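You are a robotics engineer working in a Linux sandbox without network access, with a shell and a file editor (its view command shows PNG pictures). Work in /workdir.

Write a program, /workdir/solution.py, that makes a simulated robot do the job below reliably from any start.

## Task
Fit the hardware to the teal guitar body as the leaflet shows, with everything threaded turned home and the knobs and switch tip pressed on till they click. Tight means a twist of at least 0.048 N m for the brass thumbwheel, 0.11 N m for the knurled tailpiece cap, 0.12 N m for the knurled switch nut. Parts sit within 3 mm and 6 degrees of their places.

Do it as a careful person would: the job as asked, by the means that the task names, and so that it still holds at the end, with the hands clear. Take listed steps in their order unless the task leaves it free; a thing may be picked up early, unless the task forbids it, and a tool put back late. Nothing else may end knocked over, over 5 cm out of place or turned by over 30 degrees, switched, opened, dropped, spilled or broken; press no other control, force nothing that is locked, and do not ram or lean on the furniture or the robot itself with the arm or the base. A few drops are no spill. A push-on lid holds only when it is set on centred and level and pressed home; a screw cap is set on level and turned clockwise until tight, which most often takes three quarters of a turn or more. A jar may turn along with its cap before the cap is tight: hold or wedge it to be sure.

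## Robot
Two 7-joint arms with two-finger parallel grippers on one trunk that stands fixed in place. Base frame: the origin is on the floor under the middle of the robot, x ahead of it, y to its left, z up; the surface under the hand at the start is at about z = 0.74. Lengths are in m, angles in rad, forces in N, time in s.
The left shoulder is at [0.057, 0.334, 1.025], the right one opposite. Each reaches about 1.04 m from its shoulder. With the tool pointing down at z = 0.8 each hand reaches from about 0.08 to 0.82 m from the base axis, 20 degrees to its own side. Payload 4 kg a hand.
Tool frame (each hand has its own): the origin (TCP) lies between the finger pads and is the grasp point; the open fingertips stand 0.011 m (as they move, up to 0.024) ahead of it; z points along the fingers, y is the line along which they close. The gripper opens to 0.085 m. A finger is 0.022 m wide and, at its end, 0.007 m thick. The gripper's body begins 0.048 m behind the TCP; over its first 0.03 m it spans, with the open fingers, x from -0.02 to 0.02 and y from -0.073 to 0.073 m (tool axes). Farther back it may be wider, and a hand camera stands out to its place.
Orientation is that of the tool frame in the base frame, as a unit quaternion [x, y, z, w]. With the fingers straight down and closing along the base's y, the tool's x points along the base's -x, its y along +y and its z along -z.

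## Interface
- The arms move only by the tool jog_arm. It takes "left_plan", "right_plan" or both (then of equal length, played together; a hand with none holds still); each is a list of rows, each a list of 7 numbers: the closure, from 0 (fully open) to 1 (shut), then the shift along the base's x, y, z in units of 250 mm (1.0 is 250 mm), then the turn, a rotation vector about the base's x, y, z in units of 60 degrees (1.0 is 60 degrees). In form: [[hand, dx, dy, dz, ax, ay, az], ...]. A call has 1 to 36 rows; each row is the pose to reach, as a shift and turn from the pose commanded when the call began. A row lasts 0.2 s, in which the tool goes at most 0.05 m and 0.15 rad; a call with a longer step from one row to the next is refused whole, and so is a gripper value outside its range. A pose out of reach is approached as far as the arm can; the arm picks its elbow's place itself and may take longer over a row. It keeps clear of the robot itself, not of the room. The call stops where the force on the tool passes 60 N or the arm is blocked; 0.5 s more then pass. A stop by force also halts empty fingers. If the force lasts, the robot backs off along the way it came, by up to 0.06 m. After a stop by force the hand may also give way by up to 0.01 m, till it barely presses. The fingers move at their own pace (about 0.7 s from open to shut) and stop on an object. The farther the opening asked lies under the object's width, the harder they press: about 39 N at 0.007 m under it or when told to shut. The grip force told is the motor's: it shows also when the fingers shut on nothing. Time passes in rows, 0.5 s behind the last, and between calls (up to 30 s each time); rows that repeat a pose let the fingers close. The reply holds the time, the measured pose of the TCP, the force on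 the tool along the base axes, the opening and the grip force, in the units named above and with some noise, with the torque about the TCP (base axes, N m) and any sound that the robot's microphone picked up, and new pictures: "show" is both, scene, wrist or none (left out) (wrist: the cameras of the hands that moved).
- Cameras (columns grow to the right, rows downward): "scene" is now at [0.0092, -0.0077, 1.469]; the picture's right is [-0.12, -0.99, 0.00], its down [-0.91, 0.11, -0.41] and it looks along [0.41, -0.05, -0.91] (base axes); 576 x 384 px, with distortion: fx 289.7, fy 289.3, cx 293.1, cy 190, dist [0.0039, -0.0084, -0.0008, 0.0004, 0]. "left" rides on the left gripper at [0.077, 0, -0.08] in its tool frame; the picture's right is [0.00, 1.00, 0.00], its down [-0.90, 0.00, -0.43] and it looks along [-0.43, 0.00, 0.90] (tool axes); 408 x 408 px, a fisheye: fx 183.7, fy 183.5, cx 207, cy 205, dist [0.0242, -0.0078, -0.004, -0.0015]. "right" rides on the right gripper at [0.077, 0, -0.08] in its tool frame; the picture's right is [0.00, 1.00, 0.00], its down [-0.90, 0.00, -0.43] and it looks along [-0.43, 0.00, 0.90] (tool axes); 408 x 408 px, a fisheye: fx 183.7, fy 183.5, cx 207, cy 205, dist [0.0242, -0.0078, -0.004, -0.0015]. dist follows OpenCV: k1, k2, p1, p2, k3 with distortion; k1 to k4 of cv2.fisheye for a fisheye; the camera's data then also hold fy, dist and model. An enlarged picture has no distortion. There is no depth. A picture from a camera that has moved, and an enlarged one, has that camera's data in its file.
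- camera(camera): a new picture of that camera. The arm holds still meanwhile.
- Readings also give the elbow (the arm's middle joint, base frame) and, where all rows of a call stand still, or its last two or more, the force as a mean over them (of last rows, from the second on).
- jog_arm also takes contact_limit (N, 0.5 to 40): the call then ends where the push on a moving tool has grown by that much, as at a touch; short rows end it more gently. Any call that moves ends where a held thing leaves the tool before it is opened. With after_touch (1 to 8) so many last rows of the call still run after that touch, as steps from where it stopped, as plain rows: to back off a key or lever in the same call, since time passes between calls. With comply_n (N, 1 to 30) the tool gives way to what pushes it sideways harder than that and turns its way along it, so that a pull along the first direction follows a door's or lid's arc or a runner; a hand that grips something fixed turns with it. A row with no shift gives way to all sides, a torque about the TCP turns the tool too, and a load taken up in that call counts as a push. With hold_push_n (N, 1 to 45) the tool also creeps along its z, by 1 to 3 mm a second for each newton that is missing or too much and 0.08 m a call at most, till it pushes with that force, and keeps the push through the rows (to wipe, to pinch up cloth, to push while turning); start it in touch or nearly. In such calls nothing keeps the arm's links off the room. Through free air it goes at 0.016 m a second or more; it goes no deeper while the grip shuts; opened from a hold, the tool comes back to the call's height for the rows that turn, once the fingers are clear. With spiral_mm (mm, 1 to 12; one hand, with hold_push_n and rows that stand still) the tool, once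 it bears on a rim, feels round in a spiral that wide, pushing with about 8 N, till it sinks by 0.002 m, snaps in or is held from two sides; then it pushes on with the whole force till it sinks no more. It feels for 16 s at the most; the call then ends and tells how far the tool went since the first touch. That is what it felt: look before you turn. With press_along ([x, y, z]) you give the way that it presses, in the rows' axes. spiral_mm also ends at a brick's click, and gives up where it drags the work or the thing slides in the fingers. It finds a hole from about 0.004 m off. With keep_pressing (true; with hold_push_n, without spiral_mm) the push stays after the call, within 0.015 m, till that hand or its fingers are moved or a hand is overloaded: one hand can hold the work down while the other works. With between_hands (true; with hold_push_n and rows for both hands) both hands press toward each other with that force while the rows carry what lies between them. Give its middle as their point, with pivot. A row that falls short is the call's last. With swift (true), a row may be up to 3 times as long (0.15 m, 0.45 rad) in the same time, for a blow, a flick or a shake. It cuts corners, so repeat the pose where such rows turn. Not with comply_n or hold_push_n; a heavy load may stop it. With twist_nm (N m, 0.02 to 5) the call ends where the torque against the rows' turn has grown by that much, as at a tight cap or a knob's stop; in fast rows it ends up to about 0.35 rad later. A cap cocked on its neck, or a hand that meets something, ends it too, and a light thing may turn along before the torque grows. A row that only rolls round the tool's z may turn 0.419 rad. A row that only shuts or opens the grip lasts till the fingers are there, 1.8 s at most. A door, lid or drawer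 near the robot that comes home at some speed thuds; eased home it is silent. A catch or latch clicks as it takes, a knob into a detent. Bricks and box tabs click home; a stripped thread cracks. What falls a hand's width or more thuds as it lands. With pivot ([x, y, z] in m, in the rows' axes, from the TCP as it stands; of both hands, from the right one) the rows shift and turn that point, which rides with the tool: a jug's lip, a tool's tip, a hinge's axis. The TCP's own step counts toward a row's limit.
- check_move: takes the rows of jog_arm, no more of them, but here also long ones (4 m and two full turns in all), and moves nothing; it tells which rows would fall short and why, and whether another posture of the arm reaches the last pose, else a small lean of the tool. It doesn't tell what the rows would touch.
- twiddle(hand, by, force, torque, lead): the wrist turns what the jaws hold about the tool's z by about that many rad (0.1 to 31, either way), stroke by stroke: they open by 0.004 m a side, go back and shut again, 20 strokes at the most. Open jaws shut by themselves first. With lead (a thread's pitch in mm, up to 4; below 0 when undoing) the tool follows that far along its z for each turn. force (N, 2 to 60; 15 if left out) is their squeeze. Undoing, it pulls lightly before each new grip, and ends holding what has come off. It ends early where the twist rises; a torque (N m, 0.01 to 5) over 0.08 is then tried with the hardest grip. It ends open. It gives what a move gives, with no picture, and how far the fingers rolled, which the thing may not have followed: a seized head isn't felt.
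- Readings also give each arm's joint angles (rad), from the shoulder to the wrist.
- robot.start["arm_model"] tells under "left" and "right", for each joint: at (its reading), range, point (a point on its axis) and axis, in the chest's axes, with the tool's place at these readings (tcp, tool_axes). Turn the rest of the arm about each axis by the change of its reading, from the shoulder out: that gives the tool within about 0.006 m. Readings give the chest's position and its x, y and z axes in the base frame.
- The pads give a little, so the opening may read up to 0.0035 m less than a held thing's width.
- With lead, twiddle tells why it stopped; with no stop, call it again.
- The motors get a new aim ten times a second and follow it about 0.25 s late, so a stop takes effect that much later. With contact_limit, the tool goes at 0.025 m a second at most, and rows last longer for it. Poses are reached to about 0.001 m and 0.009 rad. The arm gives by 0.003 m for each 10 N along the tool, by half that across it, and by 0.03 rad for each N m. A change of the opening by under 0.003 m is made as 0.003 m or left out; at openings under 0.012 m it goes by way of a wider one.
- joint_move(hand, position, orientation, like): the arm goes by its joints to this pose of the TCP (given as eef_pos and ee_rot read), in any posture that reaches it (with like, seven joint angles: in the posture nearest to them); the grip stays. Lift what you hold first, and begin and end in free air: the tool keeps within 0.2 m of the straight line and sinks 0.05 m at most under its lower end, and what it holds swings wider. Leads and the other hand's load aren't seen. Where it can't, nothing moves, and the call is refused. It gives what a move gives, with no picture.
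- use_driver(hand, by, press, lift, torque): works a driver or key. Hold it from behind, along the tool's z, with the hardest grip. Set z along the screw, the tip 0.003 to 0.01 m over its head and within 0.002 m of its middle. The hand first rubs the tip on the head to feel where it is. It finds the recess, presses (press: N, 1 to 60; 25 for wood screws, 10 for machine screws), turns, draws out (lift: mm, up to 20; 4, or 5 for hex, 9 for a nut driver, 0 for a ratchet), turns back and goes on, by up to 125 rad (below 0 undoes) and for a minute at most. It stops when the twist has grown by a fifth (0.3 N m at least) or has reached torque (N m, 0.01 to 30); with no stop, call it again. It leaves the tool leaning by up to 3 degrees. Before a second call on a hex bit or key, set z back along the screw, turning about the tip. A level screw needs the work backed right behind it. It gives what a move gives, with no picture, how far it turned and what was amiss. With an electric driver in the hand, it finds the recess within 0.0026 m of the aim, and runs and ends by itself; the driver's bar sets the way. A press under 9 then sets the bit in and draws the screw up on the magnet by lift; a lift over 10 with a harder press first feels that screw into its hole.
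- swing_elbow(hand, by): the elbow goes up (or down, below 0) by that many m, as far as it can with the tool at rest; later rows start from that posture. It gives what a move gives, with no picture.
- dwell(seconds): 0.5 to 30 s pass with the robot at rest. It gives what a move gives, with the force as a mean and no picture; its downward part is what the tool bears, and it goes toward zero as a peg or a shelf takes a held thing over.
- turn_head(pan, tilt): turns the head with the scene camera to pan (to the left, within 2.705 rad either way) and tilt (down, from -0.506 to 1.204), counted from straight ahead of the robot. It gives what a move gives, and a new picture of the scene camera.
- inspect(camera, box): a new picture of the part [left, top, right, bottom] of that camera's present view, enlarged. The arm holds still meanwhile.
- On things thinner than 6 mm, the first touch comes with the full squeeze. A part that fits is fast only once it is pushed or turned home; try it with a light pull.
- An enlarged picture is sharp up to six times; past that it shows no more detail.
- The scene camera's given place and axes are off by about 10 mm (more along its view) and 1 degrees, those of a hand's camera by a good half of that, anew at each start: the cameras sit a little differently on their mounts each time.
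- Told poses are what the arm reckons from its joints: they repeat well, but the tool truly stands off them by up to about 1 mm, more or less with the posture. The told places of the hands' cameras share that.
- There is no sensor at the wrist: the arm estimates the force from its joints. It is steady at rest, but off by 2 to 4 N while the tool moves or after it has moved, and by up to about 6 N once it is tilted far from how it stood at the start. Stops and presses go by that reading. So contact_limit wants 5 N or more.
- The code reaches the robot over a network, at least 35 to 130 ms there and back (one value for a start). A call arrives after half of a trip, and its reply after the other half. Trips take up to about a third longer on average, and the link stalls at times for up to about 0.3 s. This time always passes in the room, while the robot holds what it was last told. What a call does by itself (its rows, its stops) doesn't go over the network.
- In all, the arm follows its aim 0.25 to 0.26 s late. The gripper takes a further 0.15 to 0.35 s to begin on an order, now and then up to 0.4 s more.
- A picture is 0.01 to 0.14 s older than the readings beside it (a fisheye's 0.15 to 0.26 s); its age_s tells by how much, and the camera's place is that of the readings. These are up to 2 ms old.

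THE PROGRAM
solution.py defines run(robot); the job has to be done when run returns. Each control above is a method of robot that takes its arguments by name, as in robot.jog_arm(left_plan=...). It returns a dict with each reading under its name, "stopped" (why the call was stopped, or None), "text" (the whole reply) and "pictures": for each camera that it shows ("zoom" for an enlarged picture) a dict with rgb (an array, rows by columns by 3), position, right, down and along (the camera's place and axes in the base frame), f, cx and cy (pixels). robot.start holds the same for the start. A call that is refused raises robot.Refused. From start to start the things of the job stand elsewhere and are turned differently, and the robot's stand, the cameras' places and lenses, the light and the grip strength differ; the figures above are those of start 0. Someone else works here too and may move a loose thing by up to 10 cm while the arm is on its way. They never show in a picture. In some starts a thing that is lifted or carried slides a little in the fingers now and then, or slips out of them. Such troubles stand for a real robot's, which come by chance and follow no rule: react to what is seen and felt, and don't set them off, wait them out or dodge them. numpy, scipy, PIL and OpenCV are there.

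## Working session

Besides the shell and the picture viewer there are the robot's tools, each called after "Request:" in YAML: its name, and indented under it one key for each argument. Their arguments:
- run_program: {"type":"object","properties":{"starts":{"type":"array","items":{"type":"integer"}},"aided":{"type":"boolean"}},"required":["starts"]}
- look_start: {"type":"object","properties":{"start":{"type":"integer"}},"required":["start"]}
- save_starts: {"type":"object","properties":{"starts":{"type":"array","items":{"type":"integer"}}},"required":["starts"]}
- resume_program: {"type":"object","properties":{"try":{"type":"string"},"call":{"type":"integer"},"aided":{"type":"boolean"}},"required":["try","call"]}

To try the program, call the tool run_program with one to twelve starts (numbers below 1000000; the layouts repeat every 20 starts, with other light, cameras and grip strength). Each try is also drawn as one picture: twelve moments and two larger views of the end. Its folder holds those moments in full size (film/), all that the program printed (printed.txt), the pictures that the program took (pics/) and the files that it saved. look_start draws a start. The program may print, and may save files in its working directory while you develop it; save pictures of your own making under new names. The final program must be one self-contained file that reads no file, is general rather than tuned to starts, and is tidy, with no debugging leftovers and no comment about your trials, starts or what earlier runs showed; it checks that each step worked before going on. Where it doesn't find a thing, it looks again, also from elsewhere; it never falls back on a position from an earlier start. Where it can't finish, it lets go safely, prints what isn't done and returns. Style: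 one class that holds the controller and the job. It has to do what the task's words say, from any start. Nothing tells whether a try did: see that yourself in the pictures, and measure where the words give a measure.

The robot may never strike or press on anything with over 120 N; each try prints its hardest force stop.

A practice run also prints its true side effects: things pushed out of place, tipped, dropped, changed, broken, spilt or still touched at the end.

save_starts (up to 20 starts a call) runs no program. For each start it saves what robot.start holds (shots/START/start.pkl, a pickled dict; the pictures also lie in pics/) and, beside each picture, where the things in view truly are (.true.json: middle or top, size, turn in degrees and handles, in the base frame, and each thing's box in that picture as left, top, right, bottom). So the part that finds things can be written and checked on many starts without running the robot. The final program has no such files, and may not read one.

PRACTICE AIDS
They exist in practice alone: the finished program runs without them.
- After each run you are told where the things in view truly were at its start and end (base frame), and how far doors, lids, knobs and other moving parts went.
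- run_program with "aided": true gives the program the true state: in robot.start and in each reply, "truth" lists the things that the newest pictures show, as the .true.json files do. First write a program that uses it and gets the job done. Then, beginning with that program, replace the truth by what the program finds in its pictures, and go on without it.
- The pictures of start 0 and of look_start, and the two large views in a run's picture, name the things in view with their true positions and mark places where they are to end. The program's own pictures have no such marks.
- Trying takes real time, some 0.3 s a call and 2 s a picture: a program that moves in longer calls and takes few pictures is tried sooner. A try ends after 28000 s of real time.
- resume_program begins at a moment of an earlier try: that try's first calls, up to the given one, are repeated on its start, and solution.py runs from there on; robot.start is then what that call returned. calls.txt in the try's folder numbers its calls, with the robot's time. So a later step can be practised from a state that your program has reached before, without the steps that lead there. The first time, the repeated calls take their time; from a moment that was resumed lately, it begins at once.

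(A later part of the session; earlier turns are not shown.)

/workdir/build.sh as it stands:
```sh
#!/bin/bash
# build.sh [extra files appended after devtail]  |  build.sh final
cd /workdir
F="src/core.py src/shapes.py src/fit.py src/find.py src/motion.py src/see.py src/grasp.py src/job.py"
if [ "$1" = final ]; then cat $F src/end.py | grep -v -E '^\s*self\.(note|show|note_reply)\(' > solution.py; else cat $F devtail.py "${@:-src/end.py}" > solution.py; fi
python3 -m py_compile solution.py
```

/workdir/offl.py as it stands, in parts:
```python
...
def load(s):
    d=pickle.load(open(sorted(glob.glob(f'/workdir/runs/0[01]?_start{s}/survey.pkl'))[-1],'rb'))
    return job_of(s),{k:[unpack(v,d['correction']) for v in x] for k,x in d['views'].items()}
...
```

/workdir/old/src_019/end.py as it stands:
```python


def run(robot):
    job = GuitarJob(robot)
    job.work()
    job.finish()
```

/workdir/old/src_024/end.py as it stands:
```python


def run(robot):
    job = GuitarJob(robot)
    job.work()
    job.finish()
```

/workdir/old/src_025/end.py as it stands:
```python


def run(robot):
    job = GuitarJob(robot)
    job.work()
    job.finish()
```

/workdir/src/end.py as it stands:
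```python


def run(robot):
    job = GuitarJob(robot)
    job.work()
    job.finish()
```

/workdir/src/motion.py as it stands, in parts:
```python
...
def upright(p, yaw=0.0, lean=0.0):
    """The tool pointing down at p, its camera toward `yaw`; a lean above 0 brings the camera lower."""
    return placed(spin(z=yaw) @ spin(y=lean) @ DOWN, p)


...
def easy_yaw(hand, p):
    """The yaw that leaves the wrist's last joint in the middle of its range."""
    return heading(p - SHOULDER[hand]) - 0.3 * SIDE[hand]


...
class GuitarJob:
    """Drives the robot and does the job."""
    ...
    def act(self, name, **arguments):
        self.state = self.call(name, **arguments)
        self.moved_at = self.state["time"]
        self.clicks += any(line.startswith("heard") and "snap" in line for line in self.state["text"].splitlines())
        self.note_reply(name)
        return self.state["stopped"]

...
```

```bash
cd /workdir && cat src/find.py
```

```text
# ---------------------------------------------------------------- searching the bench
#
# A chart lays pictures from several places flat on the bench. An edge at some height falls on the same spot
# from all of them only in the chart's layer for that height.

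MARGIN = 60
FREE, LEVEL, STEADY = (4, 4, 4, 0.2, 0.2, 0.1), (4, 4, 1, 3e-4, 3e-4, 0.1), (3, 3, 0.4, 0.003, 0.003, 0.03)


def chart_of(views, low, high, level):
    low, size = np.floor(low) - MARGIN, np.ceil(np.subtract(high, low)).astype(int) + 2 * MARGIN
    x, y = np.meshgrid(*(low[i] + np.arange(2 * size[i], dtype=np.float32) / 2 for i in (0, 1)), indexing="ij")
    ground, stations = np.dstack([x, y, np.full_like(x, level)]), {}
    for view in views:
        M = inverse(view.camera)
        rows, columns = np.nonzero(in_frame(view.lens, project(view.lens, apply(M, ground[::16, ::16]))))
        if not len(rows):
            continue
        part = tuple(slice(max(16 * v.min() - 16, 0), 16 * v.max() + 32) for v in (rows, columns))
        pixels = project(view.lens, apply(M, ground[part]))
        flat, seen = Record(image=sample(view.image, pixels), grain=view.grain), in_frame(view.lens, pixels, 4)
        fields = stations.setdefault(view.stop, (view.camera[:3, 3], np.zeros((8, *size), np.float32)))[1]
        for k in range(8):
            field = (edge_field(flat, -k * math.pi / 8, 2) * seen)[::2, ::2]
            kept = fields[k, part[0].start // 2:, part[1].start // 2:][:field.shape[0], :field.shape[1]]
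            np.maximum(kept, field, out=kept)
    for _, fields in stations.values():
        fields -= 0.6 * np.stack([cv2.GaussianBlur(f, (0, 0), 4) for f in fields])
    return Record(low=low, size=size, level=level, stations=list(stations.values()), layers={})


def layer(chart, z):
    if z not in chart.layers:
        total = np.zeros((8, *chart.size), np.float32)
        for eye, fields in chart.stations:
            scale = (eye[2] - chart.level) / (eye[2] - z)
            x, y = (eye[:2] - chart.low) * (1 - scale)
            for k in range(8):
                total[k] += cv2.warpAffine(fields[k], np.array([[scale, 0, y], [0, scale, x]]), tuple(chart.size[::-1]),
                                           flags=cv2.INTER_LINEAR | cv2.WARP_INVERSE_MAP)
        chart.layers[z] = (total * (120 / len(chart.stations))).astype(np.int8)
    return chart.layers[z]


def match(chart, points, tangents, margin):
    """For each spot of the chart, how well it shows these edges when they are shifted there."""
    rows, columns = chart.size - 2 * margin
    total = np.zeros((rows, columns), np.int16)
    bins = np.round(np.arctan2(tangents[:, 1], tangents[:, 0]) * 8 / math.pi).astype(int) % 8
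    for (i, j), z, k in zip(np.round(points[:, :2]).astype(int) + margin, np.round(points[:, 2] / 2) * 2, bins):
        total += layer(chart, z)[k, i:i + rows, j:j + columns]
    return total * np.float32(1 / (120 * len(points)))


def best_matches(chart, points, tangents, turns, count, apart, margin=np.array([MARGIN, MARGIN])):
    best, which = np.full(chart.size - 2 * margin, -1, np.float32), np.zeros(chart.size - 2 * margin, int)
    for n, M in enumerate(turns):
        score = match(chart, apply(M, points), tangents @ M[:3, :3].T, margin)
        np.putmask(which, score > best, n)
        np.maximum(best, score, out=best)
    found = []
    for _ in range(count):
        i, j = np.unravel_index(best.argmax(), best.shape)
        found.append(shift(*(chart.low + margin + (i, j))) @ turns[which[i, j]])
        cv2.circle(best, (int(j), int(i)), int(apart), -1, -1)
    return found


def middle_of(kind, T):
    return apply(T, (0, 0, kind.height / 2))


def outline_of_solids(solids, T):
    return apply(T, np.vstack([rim_samples(s, k, 3.0)[0] for s in solids if not s.hollow for k in range(len(s.z))]))


def outline_of(kind, T):
    """Points on a part's outer edges."""
    if not hasattr(kind, "outline"):
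        kind.outline = outline_of_solids(kind.solids, np.eye(4))
    return apply(T, kind.outline)


def filling_of(kind, T):
    """Points all through a part."""
    points = lattice(*kind.half, kind.height / 2, min(kind.half[1] / 7, kind.height / 4)) + (0, 0, kind.height / 2)
    return apply(T, points[inside(kind.solids, points, -0.7)][::3])


def tilt_of(T):
    return math.acos(min(1.0, max(-1.0, T[2, 2])))


def resting(kind, tilt, pitch=0):
    """A part tipped about its length and across it, with its middle over the origin and its lowest point at height 0."""
    T = spin(y=math.radians(pitch)) @ spin(x=math.radians(tilt)) @ shift(z=-kind.height / 2)
    return shift(z=-outline_of(kind, T)[:, 2].min()) @ T


def seen_from_above(kind, T, count=56):
    """The nearly level edges that a part shows from above."""
    eye = apply(inverse(T), (0, 0, 2000))
    points, tangents = all_edges(kind.solids, eye, 1.0)
    keep = ~hidden(kind.solids, points, eye, -0.4) & (np.abs(tangents @ T[2, :3]) < 0.6)
    pick = np.unique(np.linspace(0, keep.sum() - 1, count).astype(int))
    return apply(T, points[keep][pick]), tangents[keep][pick] @ T[:3, :3].T


def attitudes(kind, effort):
    """The tilts and pitches at which to seek a part: as laid out, also as fallen, or leaning on something."""
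    if effort < 2:
        return [(tilt, 0) for tilt in (kind.rests if effort else kind.usual)]
    tilts = range(0, 181, 20) if kind.round else range(0, 180 if kind.flips else 360, 30)
    return list(itertools.product(tilts, (0,) if kind.round else (0, 16, -16, 33, -33)))


def candidates(chart, kind, tilt, pitch, floors, count):
    """The likeliest places for a kind of part in one attitude."""
    rest = resting(kind, tilt, pitch)
    points, tangents = seen_from_above(kind, rest)
    span = 180 if not kind.round else 360 if tilt % 180 else 1
    turns = [shift(z=z) @ spin(z=a) for z in floors for a in np.radians(np.arange(0, span, 15 if kind.round else 3))]
    return [T @ rest for T in best_matches(chart, points, tangents, turns, count, max(kind.half[1], 6))]


def showing(views, kind, T):
    """From each place, the view that shows a part best, and another if it is cut off in that."""
    points, ranked = outline_of(kind, T), {}
    for view in views:
        seen = apply(inverse(view.camera), points)
        share, sharpness = in_frame(view.lens, project(view.lens, seen)).mean(), view.lens.fx / max(seen[0, 2], 1)
        if share > 0.2 and sharpness > 0.7:
            ranked.setdefault(view.stop, []).append((share * sharpness, share, view))
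    ranked = [sorted(some, key=lambda entry: -entry[0]) for some in ranked.values()]
    return [entry[2] for some in ranked for entry in some[:1 if some[0][1] > 0.85 else 2]]


def fit_part(kind, T, views, spread=FREE, reaches=(3, 2.2, 1.5, 1, 0.7), others=()):
    """A part's pose fitted to views from where it is roughly known, and how well they bear it out."""
    centre = shift(*middle_of(kind, T))
    link, found = inverse(centre) @ T, {"thing": centre}
    stiffness = np.diag(np.array(spread) ** -2.0)
    if kind.round:
        stiffness[3:, 3:] += 1e6 * np.outer(T[:3, 2], T[:3, 2])
    for some in (reaches[:2], reaches[2:]):
        seen = [sight(view, kind.solids, found["thing"] @ link, ("thing", link), 1.2 if kind.round else 2.5, others)
                for view in views]
        found = adjust(seen, found, {"thing": (centre, stiffness)}, some)
    return found["thing"] @ link, support(seen, found)


def upended(kind, T):
    return T @ shift(z=kind.height) @ spin(x=math.pi)


def other_way_round(kind, T, views):
    """Whether the views show a part's top where T has its foot."""
    def evidence(start):
        fitted = fit_part(kind, start, views, (1, 1, 1, 0.05, 0.05, 0.05), (1.5, 1, 0.7))[0]
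        return (borne_out([sight(view, kind.solids, fitted, step=1.2) for view in views], {"thing": fitted}) - 0.5).sum()

    return not kind.flips and evidence(upended(kind, T)) > evidence(T) + 2


def colour_of(kind, T, views):
    """A part's red, green and blue in the view that shows it with the least glare."""
    points, colours = filling_of(kind, T), [np.full(3, 255.0)]
    for view in views:
        pixels = project(view.lens, apply(inverse(view.camera), points))
        if in_frame(view.lens, pixels).mean() > 0.2:
            colours.append(np.median(sample(view.image, pixels[in_frame(view.lens, pixels)]), axis=0))
    return min(colours, key=sum) + 1


def off_colour(kind, colour):
    """From 0 if a colour suits a kind of part, to 1 if it can't be one."""
    (low, high), value = np.array(TONES[kind.tone]).T, np.array([colour[0] / 250, *(colour[1:] / colour[0])])
    return float(min(np.maximum(np.maximum(low - value, value - high), 0).sum() / 0.15, 1))


def lying_level(kind, T, tilt, floor):
    """The pose nearest to T in which a part rests squarely on a floor."""
    way = heading(T[:3, 2]) + math.pi / 2 if kind.round and 0 < tilt < 180 else heading(T[:3, 0])
    if not kind.round and tilt % 180 and T[2, 1] < 0:
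        way += math.pi
    return shift(*middle_of(kind, T)[:2], floor) @ spin(z=way) @ resting(kind, tilt)


def settle(kind, T, views, floors, others=()):
    """Fits a part from each way in which it may be resting near T: the best pose and its support."""
    tilt = min(kind.rests, key=lambda rest: abs(rest - math.degrees(tilt_of(T))))
    tilts = [rest for rest in kind.rests if rest != TIPPED and (rest == tilt or not kind.round)]
    tries = [(T, FREE)] + [(lying_level(kind, T, rest, floor), LEVEL) for floor in floors for rest in tilts]
    if not kind.round:
        middle = shift(*middle_of(kind, T)[:2], floors[0] + kind.height / 2 + 5)
        flat = inverse(middle) @ lying_level(kind, T, tilt, floors[0] + 5)
        tries += [(middle @ spin(0.15 * math.cos(a), 0.15 * math.sin(a)) @ flat, FREE) for a in np.arange(8) * math.pi / 4]
    fits = [(*fit_part(kind, start, views, spread, others=others), spread is LEVEL) for start, spread in tries]
    return max(fits, key=lambda fit: fit[1] + 0.04 * fit[2] + kind.bonus * (tilt_of(fit[0]) < 0.8))[:2]


def rock(kind, T, fit, views, others=()):
    """Tips a part that fits poorly about its ends and sides, as if it leant on something, in search of a clear fit."""
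    best = T, fit
    while 0.35 < best[1] < 0.75:
        start, way = best[0], heading(best[0][:3, 2 if kind.round else 0])
        frames = [shift(*middle_of(kind, start)) @ spin(z=way + a) for a in np.arange(4) * math.pi / 2]
        hinges = [frame @ shift(apply(inverse(frame), outline_of(kind, start))[:, 0].max()) for frame in frames]
        moves = [hinge @ spin(y=a) @ inverse(hinge) for hinge in hinges for a in (-0.35, -0.15, 0.15, 0.35)]
        moves += [shift(z=z) for z in (-9, -4, 4, 9)]
        found = max((fit_part(kind, M @ start, views, FREE, (4.5, 3, 2, 1.3, 0.7), others) for M in moves), key=lambda f: f[1])
        if found[1] < best[1] + 0.06:
            break
        best = found
    return best if best[1] >= 0.75 else (T, fit)


def overlap(a, b):
    """Whether two parts cover some of the same bench."""
    hulls = [cv2.convexHull(np.float32(outline_of(p.kind, p.pose)[:, :2])) for p in (a, b)]
    return cv2.intersectConvexConvex(*hulls)[0] > 0.2 * min(map(cv2.contourArea, hulls))


def floors_for(kind, floors):
    """The heights at which a kind of part may rest: the flat ones come on little stands."""
    return floors + [floors[0] + BOARD_HEIGHT + STAND_HEIGHT] * (kind.height < 7)


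def find_parts(chart, views, wanted, floors, possible, effort, least):
    """Picks out the wanted kinds of part in a chart, where it is `possible` for them to be and they fit at `least` so well."""
    pool = []
    for kind in {kind.name: kind for kind in wanted}.values():
        levels = floors_for(kind, floors) + [floors[0] + 4] * (not kind.round)
        heights = np.arange(floors[0], max(floors) + 27, 5.0) if effort == 2 else levels
        for tilt, pitch in attitudes(kind, effort):
            for T in candidates(chart, kind, tilt, pitch, heights, (10 if kind.round else 5) // max(effort, 1)):
                part, near = Record(kind=kind, pose=T, levels=levels, settled=False), showing(views, kind, T)
                if near and off_colour(kind, colour_of(kind, T, near)) < 1:
                    part.pose, part.support = fit_part(kind, T, near)
                    part.doubt = (0.4 * off_colour(kind, colour_of(kind, part.pose, near))
                                  + 0.04 * (tilt > 0) + 0.12 * (tilt == 180) - kind.bonus * (tilt in kind.usual))
                    pool.append(part)
    found, wanted = [], [kind.name for kind in wanted]
    while pool:
        part = max(pool, key=lambda p: p.support - p.doubt + 0.15 * (not p.settled))
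        if not part.settled:
            near = showing(views, part.kind, part.pose)
            part.pose, part.support = settle(part.kind, part.pose, near, part.levels)
            if effort == 2 and possible(part.kind, part.pose):
                part.pose, part.support = rock(part.kind, part.pose, part.support, near)
            part.settled = True
            continue
        if part.support - part.doubt < least:
            break
        pool = [p for p in pool if p is not part]
        if possible(part.kind, part.pose):
            found.append(part)
            wanted.remove(part.kind.name)
            pool = [p for p in pool if p.kind.name in wanted and not overlap(p, part)]
    return found


def find_board(chart, views, table):
    points, tangents = rim_samples(BOARD[0], 1, 6.0)
    turns = [shift(z=table) @ spin(z=a) for a in np.radians(np.arange(-7, 7.1, 0.7))]
    T = best_matches(chart, points, tangents, turns, 1, 1, np.array([176, 124]))[0]
    seen = [sight(view, BOARD, T, step=4.0) for view in views]
    found = adjust(seen, {"thing": T}, {"thing": (T, [4, 4, 2, 1e-5, 1e-5, 0.02])}, (2, 1.5, 1, 0.7))
    return found["thing"], support(seen, found)


def fit_ledge(views, ledge, search):
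    """Where an edge truly runs on both sides of a spot near it, and how well the views bear that out."""
    points = np.array([(0, side * y, 0) for side in (1, -1) for y in np.arange(16.0, 30.0)])
    tangents = np.tile((0.0, 1.0, 0.0), (len(points), 1))
    seen = [Record(view=view, points=points, tangents=tangents, chain=[inverse(view.camera), "ledge"]) for view in views]
    turns = [spin(z=a) for a in np.radians(np.arange(-12, 13, 3))]
    start = best_move(seen, {"ledge": ledge}, "ledge", turns, lattice(search, 0, 0, 1.0), 0.8)
    found = adjust(seen, {"ledge": start}, {"ledge": (start, [3, 1e-3, 0.3, 1e-5, 1e-5, 0.1])}, (2, 1.5, 1, 0.7))
    return found["ledge"], support(seen, found)


def prism(points, berth=0.0):
    return cv2.convexHull(np.float32(points[:, :2]))[:, 0], points[:, 2].max(), berth


def find_leaflet(view, body, table):
    """The wedge that the leaflet stands on, as a flight of prisms."""
    T = shift(body[0, 3] + 215, body[1, 3], table)
    seen = [sight(view, LEAFLET, T @ LEAFLET_LEAN, ("stand", LEAFLET_LEAN), 8.0)]
    turns = [spin(z=a) for a in np.radians(np.arange(-18, 18.1, 1))]
    T = best_move(seen, {"stand": T}, "stand", turns, lattice(80, 120, 0, 4.0), 3.0)
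    T = adjust(seen, {"stand": T}, {"stand": (T, [5, 5, 2, 1e-4, 1e-4, 0.03])}, (6, 4, 3, 2))["stand"]
    return [prism(apply(T, [(x, y, z + 24) for x in (0.577 * z, 180) for y in (-211, 211)]), 5.0) for z in range(0, 265, 24)]


def find_rag(views, low, high, table):
    """The outline of the red rag, if the views show it within a rectangle."""
    x, y = np.meshgrid(np.arange(low[0], high[0], 4.0), np.arange(low[1], high[1], 4.0), indexing="ij")
    ground, red = np.dstack([x, y, np.full(x.shape, table + 10)]), np.zeros(x.shape, bool)
    for view in views:
        pixels = project(view.lens, apply(inverse(view.camera), ground))
        r, g, b = (sample(view.image, pixels) + 3).transpose(2, 0, 1)
        red |= (r > 1.6 * g) & (g < 1.35 * b) & in_frame(view.lens, pixels)
    red = cv2.morphologyEx(np.uint8(red), cv2.MORPH_OPEN, np.ones((6, 6), np.uint8)) > 0
    return [prism(ground[red] + UP * RAG_HEIGHT)] if red.any() else []
```

```bash
cd /workdir && ls runs | tail -30; grep -h "unwound" runs/028_*/log.txt | cut -c1-260 | head -40; echo; grep -l unwound runs/02[5-8]_*/log.txt
```

```text
022_start7
022_start9
023_start2
024_start0
025_start32
025_start33
025_start34
025_start35
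025_start36
025_start37
025_start38
025_start39
025_start40
025_start41
025_start42
025_start43
026_start3
027_start3
028_start44
028_start45
028_start46
028_start47
028_start48
028_start49
028_start50
028_start51
028_start52
028_start53
028_start54
028_start55
[820s 937r #458] unwound [-0.845, 1.398, -0.232, 0.831, -0.59, 1.794, 2.416] [0.55, 0.229, 0.567, 1.655, -0.127, 1.295, 0.456]
[16s 13r #4] unwound [2.407, -0.756, 1.417, 1.471, 0.759, 1.747, 2.262] [2.328, -0.672, 1.529, 1.655, 0.67, 1.532, -0.38]
[30s 29r #13] unwound [3.061, -0.752, 1.592, 1.379, 0.761, 1.696, -1.347] [2.409, -0.574, 1.669, 1.641, 0.574, 1.456, -0.267]
[43s 44r #22] unwound [3.061, -0.756, 1.585, 1.382, 0.763, 1.7, -1.347] [2.412, -0.578, 1.669, 1.641, 0.576, 1.459, -0.272]
[54s 57r #29] unwound [3.061, -0.773, 1.559, 1.379, 0.782, 1.717, -1.361] [2.405, -0.574, 1.662, 1.644, 0.578, 1.454, -0.271]
[1454s 2356r #754] unwound [-0.501, 1.377, -0.04, 0.852, -0.754, 1.836, 2.478] [-0.419, 0.37, -0.909, 1.59, 0.295, 1.332, 0.017]
[1614s 2503r #812] unwound [-0.511, 1.361, -0.08, 0.876, -0.724, 1.817, 2.466] [-0.435, 0.367, -0.932, 1.595, 0.302, 1.33, 0.009]
[664s 740r #374] unwound [0.614, 1.307, 0.625, 0.827, 0.185, 1.384, -0.393] [-0.361, 0.319, -0.771, 1.6, 0.225, 1.312, 0.082]
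[901s 1013r #521] unwound [-0.618, 1.216, 0.281, 1.073, -0.848, 1.716, 1.089] [0.428, 0.215, 0.489, 1.66, -0.105, 1.288, 0.431]
[1374s 1737r #705] unwound [-0.941, 1.421, -0.532, 0.799, -0.302, 1.728, 2.276] [0.55, 0.229, 0.592, 1.656, -0.131, 1.297, 0.457]

runs/025_start36/log.txt
runs/025_start38/log.txt
runs/025_start40/log.txt
runs/025_start42/log.txt
runs/025_start43/log.txt
runs/026_start3/log.txt
runs/027_start3/log.txt
runs/028_start44/log.txt
runs/028_start45/log.txt
runs/028_start47/log.txt
runs/028_start48/log.txt
runs/028_start49/log.txt
runs/028_start55/log.txt
```

```bash
cd /workdir && python3 -c "
import pickle,numpy as np,glob
np.set_printoptions(precision=3,suppress=True,linewidth=200)
for s in range(20):
    d=pickle.load(open(f'shots/{s}/start.pkl','rb'))
    print(s, d['left_joint angles'], d['left_eef_pos'], '|', d['right_joint angles'], d['right_eef_pos'])
d=pickle.load(open('shots/8/start.pkl','rb'))
print(d['arm_model'])
"; head -30 runs/028_start45/log.txt | cut -c1-260
```

```text
0 [-0.66, 0.45, -1.183, 1.485, 0.417, 1.484, 2.616] [0.4634, 0.2841, 1.0719] | [-0.162, 0.576, -0.829, 1.417, 0.426, 1.333, 2.456] [0.5143, -0.1753, 0.999]
1 [0.049, 0.586, 0.754, 1.276, -0.394, 1.422, -2.468] [0.5442, 0.5148, 1.0151] | [0.578, 0.283, -0.192, 1.559, 0.054, 1.307, 2.367] [0.3722, -0.054, 1.0383]
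2 [-0.302, 0.52, -0.881, 1.501, 0.408, 1.312, 2.524] [0.4982, 0.2165, 1.0048] | [-0.068, 0.525, -0.709, 1.297, 0.335, 1.438, 2.525] [0.5175, -0.1661, 1.0422]
3 [0.22, 0.504, 0.824, 1.456, -0.372, 1.344, -2.515] [0.5157, 0.4656, 1.0084] | [0.747, 0.269, 0.014, 1.389, -0.003, 1.485, 2.409] [0.3736, -0.0437, 1.0934]
4 [0.529, 0.436, 0.955, 1.485, -0.36, 1.403, -2.698] [0.5052, 0.3711, 1.0401] | [0.67, 0.323, -0.112, 1.553, 0.037, 1.267, 2.354] [0.3748, -0.0344, 1.0212]
5 [-0.178, 0.51, -0.768, 1.415, 0.354, 1.358, 2.543] [0.5076, 0.1938, 1.0204] | [-0.08, 0.335, -0.73, 1.497, 0.225, 1.396, 2.48] [0.4338, -0.1524, 1.0606]
6 [0.014, 0.175, -0.393, 1.573, 0.066, 1.41, 2.73] [0.412, 0.2042, 1.0798] | [0.094, 0.342, -0.567, 1.391, 0.182, 1.459, 2.485] [0.4421, -0.1279, 1.079]
7 [-0.119, 0.466, -0.663, 1.358, 0.284, 1.412, 2.606] [0.5077, 0.1942, 1.0451] | [-0.063, 0.555, -0.716, 1.346, 0.358, 1.37, 2.496] [0.5192, -0.1585, 1.0154]
8 [2.337, -0.817, 1.405, 1.641, 0.806, 1.641, 2.211] [0.4615, 0.2861, 1.035] | [0.093, 0.326, -0.557, 1.339, 0.168, 1.525, 2.508] [0.4398, -0.1323, 1.1016]
9 [-0.031, 0.576, 0.763, 1.251, -0.387, 1.459, -2.388] [0.5251, 0.5538, 1.0283] | [0.176, 0.614, -0.557, 1.164, 0.314, 1.443, 2.454] [0.5353, -0.0918, 1.0232]
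10 [0.536, 0.394, 1.094, 1.611, -0.358, 1.356, -2.536] [0.464, 0.4216, 1.0322] | [0.648, 0.309, -0.131, 1.538, 0.04, 1.299, 2.358] [0.3742, -0.0393, 1.0322]
11 [0.48, 0.431, 0.935, 1.644, -0.361, 1.251, -2.615] [0.4846, 0.3977, 0.9946] | [0.199, 0.616, -0.499, 1.206, 0.284, 1.388, 2.471] [0.5356, -0.0918, 1.0049]
12 [-0.305, 0.485, -0.803, 1.564, 0.36, 1.248, 2.587] [0.4914, 0.2313, 0.9925] | [-0.014, 0.3, -0.635, 1.4, 0.176, 1.499, 2.529] [0.4337, -0.1528, 1.097]
13 [2.047, -0.691, 1.316, 1.665, 0.668, 1.66, 2.403] [0.4184, 0.3468, 1.0748] | [0.136, 0.586, -0.555, 1.21, 0.298, 1.421, 2.484] [0.5321, -0.1095, 1.0231]
14 [-0.19, 0.391, -0.539, 1.593, 0.211, 1.215, 2.751] [0.484, 0.2471, 0.9974] | [-0.045, 0.55, -0.67, 1.377, 0.34, 1.33, 2.508] [0.5191, -0.1607, 1.0033]
15 [0.478, 0.382, 0.904, 1.449, -0.3, 1.454, -2.714] [0.494, 0.3857, 1.0656] | [0.761, 0.377, -0.035, 1.552, 0.012, 1.211, 2.34] [0.3769, -0.0116, 0.9964]
16 [0.515, 0.417, 0.984, 1.569, -0.354, 1.344, -2.63] [0.4872, 0.3948, 1.0253] | [0.665, 0.297, -0.101, 1.527, 0.031, 1.318, 2.374] [0.3739, -0.0423, 1.04]
17 [-0.66, 0.555, -1.314, 1.51, 0.538, 1.489, 2.482] [0.4691, 0.2738, 1.0534] | [-0.045, 0.34, -0.696, 1.499, 0.22, 1.379, 2.477] [0.4357, -0.1474, 1.0552]
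18 [-0.052, 0.333, -0.372, 1.421, 0.12, 1.408, 2.822] [0.4881, 0.2386, 1.064] | [-0.291, 0.49, -0.897, 1.375, 0.379, 1.454, 2.552] [0.4993, -0.2144, 1.0541]
19 [-0.813, 0.658, -1.518, 1.63, 0.66, 1.491, 2.391] [0.4508, 0.3029, 1.0311] | [0.271, 0.372, -0.398, 1.346, 0.143, 1.452, 2.48] [0.4492, -0.0986, 1.0718]
{'left': {'at': [2.33717, -0.81681, 1.40551, 1.64096, 0.80704, 1.64096, 2.2122], 'range': [[-3.05433, 3.05433], [-2.19911, 2.19911], [-3.05433, 3.05433], [0.03491, 2.53073], [-3.05433, 3.05433], [-2.04204, 2.04204], [-3.05433, 3.05433]], 'point': [[0.06, 0.33, -0.1284], [0.0639, 0.3263, 0.0], [0.1748, 0.4323, 0.144], [0.2775, 0.5405, 0.2926], [0.3978, 0.3713, 0.3121], [0.4608, 0.2864, 0.3197], [0.4611, 0.2863, 0.1522]], 'axis': [[0.0, 0.0, -1.0], [0.7204, -0.6935, 0.0], [0.5056, 0.5252, 0.6845], [0.5867, 0.3723, -0.7191], [0.5955, -0.8002, 0.0716], [0.8021, 0.5971, 0.0019], [0.0025, -0.0001, -1.0]], 'slides': [False, False, False, False, False, False, False], 'tcp': [0.4614, 0.2863, 0.0102], 'tool_axes': [[-1.0, 0.0014, -0.0025], [0.0014, 1.0, -0.0001], [0.0025, -0.0001, -1.0]]}, 'right': {'at': [0.09285, 0.32568, -0.55746, 1.33884, 0.16808, 1.52524, 2.50804], 'range': [[-3.05433, 3.05433], [-2.19911, 2.19911], [-3.05433, 3.05433], [0.03491, 2.53073], [-3.05433, 3.05433], [-2.04204, 2.04204], [-3.05433, 3.05433]], 'point': [[0.06, -0.33, -0.1284], [0.0605, -0.3354, 0.0], [0.1281, -0.3355, 0.1993], [0.1914, -0.3241, 0.3997], [0.3555, -0.1956, 0.3911], [0.4406, -0.1328, 0.3862], [0.4401, -0.1324, 0.2188]], 'axis': [[0.0, 0.0, 1.0], [-0.0927, 0.9957, 0.0], [-0.3185, -0.0297, -0.9474], [-0.5778, 0.7985, 0.1692], [-0.8046, -0.592, 0.0464], [-0.5926, 0.8055, 0.0022], [0.0021, -0.0013, 1.0]], 'slides': [False, False, False, False, False, False, False], 'tcp': [0.4398, -0.1323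, 0.0767], 'tool_axes': [[-1.0, -0.0007, 0.0021], [-0.0007, 1.0, 0.0013], [-0.0021, 0.0013, -1.0]]}}
[16s 13r #4] unwound [2.407, -0.756, 1.417, 1.471, 0.759, 1.747, 2.262] [2.328, -0.672, 1.529, 1.655, 0.67, 1.532, -0.38]
[19s 15r #6] elbow lifted 50.34 [3.063, -0.625, 1.782, 1.396, 0.606, 1.593, -1.223] [ 0.2  -0.25 -0.2 ]
[22s 23r #9] SETBACK the left arm fell 222 mm short 
[30s 29r #13] unwound [3.061, -0.752, 1.592, 1.379, 0.761, 1.696, -1.347] [2.409, -0.574, 1.669, 1.641, 0.574, 1.456, -0.267]
[33s 32r #15] elbow lifted 54.65 [3.06, -0.641, 1.752, 1.398, 0.628, 1.606, -1.237] [0.14 0.25 0.06]
[36s 38r #18] SETBACK the left arm fell 223 mm short 
[43s 44r #22] unwound [3.061, -0.756, 1.585, 1.382, 0.763, 1.7, -1.347] [2.412, -0.578, 1.669, 1.641, 0.576, 1.459, -0.272]
[46s 47r #24] elbow lifted 53.46 [3.061, -0.635, 1.765, 1.396, 0.621, 1.602, -1.227] [ 0.35  0.34 -0.2 ]
[49s 53r #27] SETBACK the left arm fell 223 mm short 
[54s 57r #29] unwound [3.061, -0.773, 1.559, 1.379, 0.782, 1.717, -1.361] [2.405, -0.574, 1.662, 1.644, 0.578, 1.454, -0.271]
[57s 58r #31] elbow lifted 50.49 [1.909, -0.375, 1.906, 1.756, 0.368, 1.283, -0.089] [ 0.09 -0.43  0.31]
```

```bash
cd /workdir && grep -h "unwound" runs/025_start40/log.txt | cut -c1-260; grep -n "joint_move" runs/025_start40/calls.txt | cut -c1-400; grep -n "joint_move" runs/028_start45/calls.txt | cut -c1-400; cat exp12.py; cat seed.py | head -30
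```

```text
[1289s 1687r #671] unwound [3.051, -1.103, 1.616, 1.845, 1.007, 1.578, -0.606] [2.726, -0.286, 2.384, 1.634, 0.201, 1.304, 0.15]
[1307s 1703r #677] unwound [2.761, -0.848, 2.407, 1.731, 0.691, 1.061, -0.138] [-0.194, 0.281, -0.545, 1.599, 0.155, 1.306, 0.154]
671:671 1288.9 s joint_move
677:677 1307.2 s joint_move
4:4 16.3 s joint_move
13:13 29.8 s joint_move
22:22 43.3 s joint_move
29:29 53.6 s joint_move
def sag(j,hand):
    reach=to_wrist(hand,j.tool(hand)); stretch=norm(reach)
    along=(stretch**2+UPPER_ARM**2-FOREARM**2)/(2*stretch)
    top=SHOULDER[hand][2]+(along*reach[2]+math.sqrt(max(UPPER_ARM**2-along**2,0))*norm(reach[:2]))/stretch
    return top-1000*j.state[hand+'_elbow'][2]
def tell(j,h,w):
    print(w,'t',round(j.state['time']),'elbow',(1000*np.array(j.state[h+'_elbow'])).round(),'sag',round(sag(j,h)),'q',j.state[h+'_joint angles'],'miss',(j.tool(h)[:3,3]-j.aim[h][:3,3]).round(1),round(norm(turn_of(j.tool(h)@inverse(j.aim[h]))),3))

def run(robot):
    j=seeded(robot); j.park('right'); j.park('left')
    for h,p0,yaw0,p,yaw,tip in (('right',(480,-210,860),-1.05,(521,-218,860),2.09,(0,-1.19,0)),('right',(480,-210,860),0.34,(521,-218,860),2.09,(0,-1.19,0)),('left',(480,400,860),1.8,(596,497,860),-1.31,(0,-1.19,0)),('left',(480,400,860),1.0,(565,283,860),-2.36,(0.84,0,0))):
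      for mode in (0,1):
        j.take_turn(h)
        try:
            j.travel(h,upright(p0,yaw0,0.21)); tell(j,h,'start')
            if mode: j.move(h,upright(p,yaw,0),pace=0.5); tell(j,h,' turned')
            j.move(h,placed(spin(z=yaw)@pose(turn=np.array(tip))@DOWN,p),pace=0.5); tell(j,h,f' leant {mode}')
            if sag(j,h)>50:
                j.state=j.call('swing_elbow',hand=h,by=(sag(j,h)-15)/1000); tell(j,h,'   swung'); 
        except Setback as e: print('SETBACK',e)
        j.cramped.add(h)
# seed.py starts... -> /tmp/seed.py with calibration + found parts for dev experiments
import sys,pickle,glob,base64,zlib,numpy as np
out={}
for s in map(int,sys.argv[1:]):
    d=pickle.load(open(sorted(glob.glob(f'/workdir/runs/0[01]?_start{s}/survey.pkl'))[-1],'rb'))
    st=pickle.load(open(f'/workdir/shots/{s}/start.pkl','rb'))
    R=pickle.load(open(f'/workdir/found/{s}.pkl','rb'))
    out[s]=dict(key=list(st['left_eef_pos'])+list(st['right_eef_pos']),correction={h:v.tolist() for h,v in d['correction'].items()},body=d['body'].tolist(),table=float(d['body'][2,3]-44),
        boards={h:R[h][0].tolist() for h in R},parts=[(p[0],p[1].round(5).tolist()) for h in R for p in R[h][1]])
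open('/tmp/seed.py','w').write('SEED='+repr(out)+'''
def seeded(robot,s=None):
    j=GuitarJob(robot); key=np.r_[robot.start['left_eef_pos'],robot.start['right_eef_pos']]
    if s is None: s=min(SEED,key=lambda s:norm(key-SEED[s]['key']))
    d=SEED[s]; j.s=s; j.correction={h:np.array(v) for h,v in d['correction'].items()}; j.body=np.array(d['body']); j.table=d['table']
    j.boards={h:placed(np.array(b),(b[0][3],b[1][3],j.table)) for h,b in d['boards'].items()}
    def clean(T):
        T=np.array(T); u,_,vt=np.linalg.svd(T[:3,:3]); T[:3,:3]=u@vt; return T
    for n,T in d['parts']: next(p for p in j.parts if p.kind.name==n and p.pose is None).pose=clean(T)
    j.fixtures=[prism(j.body[:3,3]+np.array([(x,y,z+24-44) for x in (190+z*0.577,380) for y in (-220,220)]),5.0) for z in range(0,265,24)]
    return j
''')
```

```bash
cd /workdir && cp -r src old/src_028 && cat > exp13.py <<'EOF'
def run(robot):
    j=GuitarJob(robot)
    hand='left'
    print('start',j.state[hand+'_joint angles'])
    for k,spot in enumerate(((450,270,1040),(400,300,1060),(450,270,1040))):
        spot=np.array(spot,float)
        o=Rotation.from_matrix(upright(spot, easy_yaw(hand, spot))[:3,:3]).as_quat()
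        try:
            j.act('joint_move',hand=hand,position=(spot/1000).tolist(),orientation=o.tolist(),like=[0,0.35,0,1.6,0,1.25,0])
            print(k,j.state['time'],j.state[hand+'_joint angles'],j.state['text'][-200:])
        except Setback as e: print(k,e)
EOF
./build.sh exp13.py
```

```text
(no output)
```

Request:
run_program:
  starts: [45,8,13]

```text
start 45: the program ran to its end; ended at 9 s after 3 calls; force stops 0; side effects: none; picture: runs/030_start45/film.png
truly, at the start (base frame, m): teal guitar body middle [0.569, -0.014, 0.774], turned -88.0 degrees; grey foam pad middle [0.503, -0.281, 0.754], turned -109.0 degrees; silver neck pickup middle [0.59, -0.308, 0.762], turned 0.0 degrees; cream pickup ring middle [0.678, -0.305, 0.752], turned 0.0 degrees; grey foam pad middle [0.448, -0.469, 0.752], turned 125.0 degrees; black bridge pickup middle [0.595, -0.493, 0.758], turned -167.0 degrees; cream pickup ring middle [0.678, -0.415, 0.752], turned 0.0 degrees; saddle bridge middle [0.617, 0.434, 0.754], turned -40.0 degrees; tailpiece bar middle [0.711, 0.341, 0.755], turned 5.0 degrees; round jack plate middle [0.712, 0.248, 0.761], turned -77.0 degrees; cream switch washer middle [0.435, -0.29, 0.756], turned -180.0 degrees; brass thumbwheel middle [0.53, 0.405, 0.757], turned 180.0 degrees; knurled tailpiece cap middle [0.577, 0.308, 0.755], turned -8.0 degrees; brass thumbwheel middle [0.53, 0.355, 0.757], turned -180.0 degrees; knurled tailpiece cap middle [0.568, 0.263, 0.755], turned -144.0 degrees; black volume knob middle [0.623, 0.362, 0.756], turned -2.0 degrees
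truly, at the end (base frame, m): teal guitar body middle [0.569, -0.014, 0.774], turned -88.0 degrees; grey foam pad middle [0.503, -0.281, 0.754], turned -109.0 degrees; silver neck pickup middle [0.59, -0.308, 0.762], turned 0.0 degrees; cream pickup ring middle [0.678, -0.305, 0.752], turned 0.0 degrees; grey foam pad middle [0.448, -0.469, 0.752], turned 125.0 degrees; black bridge pickup middle [0.595, -0.493, 0.758], turned -167.0 degrees; cream pickup ring middle [0.678, -0.415, 0.752], turned 0.0 degrees; saddle bridge middle [0.617, 0.434, 0.754], turned -40.0 degrees; tailpiece bar middle [0.711, 0.341, 0.755], turned 5.0 degrees; round jack plate middle [0.712, 0.248, 0.761], turned -77.0 degrees; cream switch washer middle [0.435, -0.29, 0.756], turned -180.0 degrees; brass thumbwheel middle [0.53, 0.405, 0.757], turned 180.0 degrees; knurled tailpiece cap middle [0.577, 0.308, 0.755], turned -8.0 degrees; brass thumbwheel middle [0.53, 0.355, 0.757], turned -180.0 degrees; knurled tailpiece cap middle [0.568, 0.263, 0.755], turned -144.0 degrees; black volume knob middle [0.623, 0.362, 0.756], turned -2.0 degrees
start [2.407, -0.756, 1.417, 1.471, 0.759, 1.747, 2.262]
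0 6.8 [0.0, 0.229, -0.19, 1.621, 0.047, 1.295, 0.267]  angles: [-0.145, 0.316, -0.773, 1.51, 0.223, 1.405, 2.501]
right_elbow: [0.1838, -0.3552, 1.426]
chest position: [-0.0, 0.0001, 1.0248]
chest axes: [[1.0, 0.0, 0.0], [0.0, 1.0, 0.0], [0.0, 0.0, 1.0]]
1 8.1 [-0.063, 0.091, -0.159, 1.719, 0.014, 1.333, 0.297] angles: [-0.143, 0.318, -0.773, 1.51, 0.223, 1.405, 2.499]
right_elbow: [0.1851, -0.3549, 1.4259]
chest position: [-0.0, 0.0001, 1.0248]
chest axes: [[1.0, 0.0, 0.0], [0.0, 1.0, 0.0], [0.0, 0.0, 1.0]]
2 9.2 [0.0, 0.232, -0.188, 1.616, 0.044, 1.3, 0.264] t angles: [-0.145, 0.316, -0.773, 1.51, 0.223, 1.405, 2.501]
right_elbow: [0.184, -0.355, 1.4261]
chest position: [-0.0, 0.0001, 1.0248]
chest axes: [[1.0, 0.0, 0.0], [0.0, 1.0, 0.0], [0.0, 0.0, 1.0]]

start 8: the program ran to its end; ended at 9 s after 3 calls; force stops 0; side effects: none; picture: runs/030_start8/film.png
truly, at the start (base frame, m): teal guitar body middle [0.575, -0.013, 0.774], turned -92.0 degrees; grey foam pad middle [0.506, -0.292, 0.754], turned -103.0 degrees; silver neck pickup middle [0.59, -0.308, 0.762], turned 0.0 degrees; cream pickup ring middle [0.688, -0.301, 0.752], turned -143.0 degrees; grey foam pad middle [0.474, -0.437, 0.754], turned -173.0 degrees; black bridge pickup middle [0.547, -0.51, 0.754], turned -19.0 degrees; cream pickup ring middle [0.7, -0.436, 0.752], turned -45.0 degrees; saddle bridge middle [0.605, 0.36, 0.754], turned 0.0 degrees; tailpiece bar middle [0.74, 0.419, 0.75], turned 174.0 degrees; round jack plate middle [0.624, 0.278, 0.761], turned 5.0 degrees; cream switch washer middle [0.435, -0.29, 0.756], turned 180.0 degrees; brass thumbwheel middle [0.53, 0.405, 0.757], turned 180.0 degrees; knurled tailpiece cap middle [0.506, 0.289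, 0.755], turned 44.0 degrees; brass thumbwheel middle [0.53, 0.355, 0.757], turned 180.0 degrees; knurled tailpiece cap middle [0.579, 0.282, 0.755], turned -154.0 degrees; black volume knob middle [0.485, 0.439, 0.753], turned -19.0 degrees
truly, at the end (base frame, m): teal guitar body middle [0.575, -0.013, 0.774], turned -92.0 degrees; grey foam pad middle [0.506, -0.292, 0.754], turned -103.0 degrees; silver neck pickup middle [0.59, -0.308, 0.762], turned 0.0 degrees; cream pickup ring middle [0.688, -0.301, 0.752], turned -143.0 degrees; grey foam pad middle [0.474, -0.437, 0.754], turned -173.0 degrees; black bridge pickup middle [0.547, -0.51, 0.754], turned -19.0 degrees; cream pickup ring middle [0.7, -0.436, 0.752], turned -45.0 degrees; saddle bridge middle [0.605, 0.36, 0.754], turned 0.0 degrees; tailpiece bar middle [0.74, 0.419, 0.75], turned 174.0 degrees; round jack plate middle [0.624, 0.278, 0.761], turned 5.0 degrees; cream switch washer middle [0.435, -0.29, 0.756], turned 180.0 degrees; brass thumbwheel middle [0.53, 0.405, 0.757], turned 180.0 degrees; knurled tailpiece cap middle [0.506, 0.289, 0.755], turned 44.0 degrees; brass thumbwheel middle [0.53, 0.355, 0.757], turned 180.0 degrees; knurled tailpiece cap middle [0.579, 0.282, 0.755], turned -154.0 degrees; black volume knob middle [0.485, 0.439, 0.753], turned -19.0 degrees
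start [2.337, -0.817, 1.405, 1.641, 0.806, 1.641, 2.211]
0 6.7 [0.002, 0.227, -0.185, 1.623, 0.042, 1.29, 0.271] angles: [0.093, 0.325, -0.557, 1.339, 0.168, 1.525, 2.508]
right_elbow: [0.1912, -0.324, 1.425]
chest position: [0.0001, 0.0001, 1.0246]
chest axes: [[1.0, 0.0, 0.0], [0.0, 1.0, 0.0], [0.0, 0.0, 1.0]]
1 8.0 [-0.058, 0.087, -0.154, 1.726, 0.014, 1.326, 0.302] angles: [0.093, 0.325, -0.557, 1.339, 0.168, 1.525, 2.508]
right_elbow: [0.1912, -0.324, 1.425]
chest position: [0.0001, 0.0001, 1.0246]
chest axes: [[1.0, 0.0, 0.0], [0.0, 1.0, 0.0], [0.0, 0.0, 1.0]]
2 9.1 [0.005, 0.23, -0.183, 1.621, 0.044, 1.293, 0.265] angles: [0.093, 0.325, -0.557, 1.339, 0.168, 1.525, 2.508]
right_elbow: [0.1912, -0.324, 1.425]
chest position: [0.0001, 0.0001, 1.0246]
chest axes: [[1.0, 0.0, 0.0], [0.0, 1.0, 0.0], [0.0, 0.0, 1.0]]

start 13: the program ran to its end; ended at 9 s after 3 calls; force stops 0; side effects: none; picture: runs/030_start13/film.png
truly, at the start (base frame, m): teal guitar body middle [0.57, 0.077, 0.774], turned -89.0 degrees; grey foam pad middle [0.505, -0.208, 0.754], turned 0.0 degrees; silver neck pickup middle [0.59, -0.208, 0.762], turned 0.0 degrees; cream pickup ring middle [0.739, -0.244, 0.75], turned -17.0 degrees; grey foam pad middle [0.496, -0.324, 0.754], turned 144.0 degrees; black bridge pickup middle [0.533, -0.41, 0.754], turned -120.0 degrees; cream pickup ring middle [0.731, -0.351, 0.75], turned -119.0 degrees; saddle bridge middle [0.622, 0.529, 0.754], turned -32.0 degrees; tailpiece bar middle [0.675, 0.46, 0.755], turned 0.0 degrees; round jack plate middle [0.667, 0.358, 0.761], turned -37.0 degrees; cream switch washer middle [0.435, -0.19, 0.756], turned 180.0 degrees; brass thumbwheel middle [0.53, 0.505, 0.757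], turned -180.0 degrees; knurled tailpiece cap middle [0.588, 0.335, 0.755], turned 16.0 degrees; brass thumbwheel middle [0.53, 0.455, 0.757], turned 180.0 degrees; knurled tailpiece cap middle [0.498, 0.362, 0.755], turned 47.0 degrees; black volume knob middle [0.572, 0.451, 0.756], turned -178.0 degrees
truly, at the end (base frame, m): teal guitar body middle [0.57, 0.077, 0.774], turned -89.0 degrees; grey foam pad middle [0.505, -0.208, 0.754], turned 0.0 degrees; silver neck pickup middle [0.59, -0.208, 0.762], turned 0.0 degrees; cream pickup ring middle [0.739, -0.244, 0.75], turned -17.0 degrees; grey foam pad middle [0.496, -0.324, 0.754], turned 144.0 degrees; black bridge pickup middle [0.533, -0.41, 0.754], turned -120.0 degrees; cream pickup ring middle [0.731, -0.351, 0.75], turned -119.0 degrees; saddle bridge middle [0.622, 0.529, 0.754], turned -32.0 degrees; tailpiece bar middle [0.675, 0.46, 0.755], turned 0.0 degrees; round jack plate middle [0.667, 0.358, 0.761], turned -37.0 degrees; cream switch washer middle [0.435, -0.19, 0.756], turned 180.0 degrees; brass thumbwheel middle [0.53, 0.505, 0.757], turned -180.0 degrees; knurled tailpiece cap middle [0.588, 0.335, 0.755], turned 16.0 degrees; brass thumbwheel middle [0.53, 0.455, 0.757], turned 180.0 degrees; knurled tailpiece cap middle [0.498, 0.362, 0.755], turned 47.0 degrees; black volume knob middle [0.572, 0.451, 0.756], turned -178.0 degrees
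start [2.047, -0.691, 1.316, 1.665, 0.668, 1.66, 2.403]
0 6.9 [0.0, 0.227, -0.187, 1.623, 0.044, 1.292, 0.267] nt angles: [0.136, 0.586, -0.555, 1.21, 0.298, 1.421, 2.484]
right_elbow: [0.289, -0.305, 1.3771]
chest position: [-0.0001, 0.0, 1.0248]
chest axes: [[1.0, 0.0, 0.0], [0.0, 1.0, 0.0], [0.0, 0.0, 1.0]]
1 8.0 [-0.059, 0.091, -0.157, 1.719, 0.012, 1.332, 0.3] es: [0.136, 0.586, -0.555, 1.21, 0.298, 1.421, 2.484]
right_elbow: [0.289, -0.305, 1.3771]
chest position: [-0.0001, 0.0, 1.0248]
chest axes: [[1.0, 0.0001, 0.0], [-0.0001, 1.0, 0.0], [0.0, 0.0, 1.0]]
2 9.2 [0.002, 0.23, -0.185, 1.62, 0.042, 1.297, 0.265] les: [0.136, 0.586, -0.555, 1.211, 0.3, 1.421, 2.484]
right_elbow: [0.289, -0.305, 1.3771]
chest position: [-0.0001, 0.0, 1.0248]
chest axes: [[1.0, -0.0001, 0.0], [0.0001, 1.0, 0.0], [0.0, 0.0, 1.0]]
```

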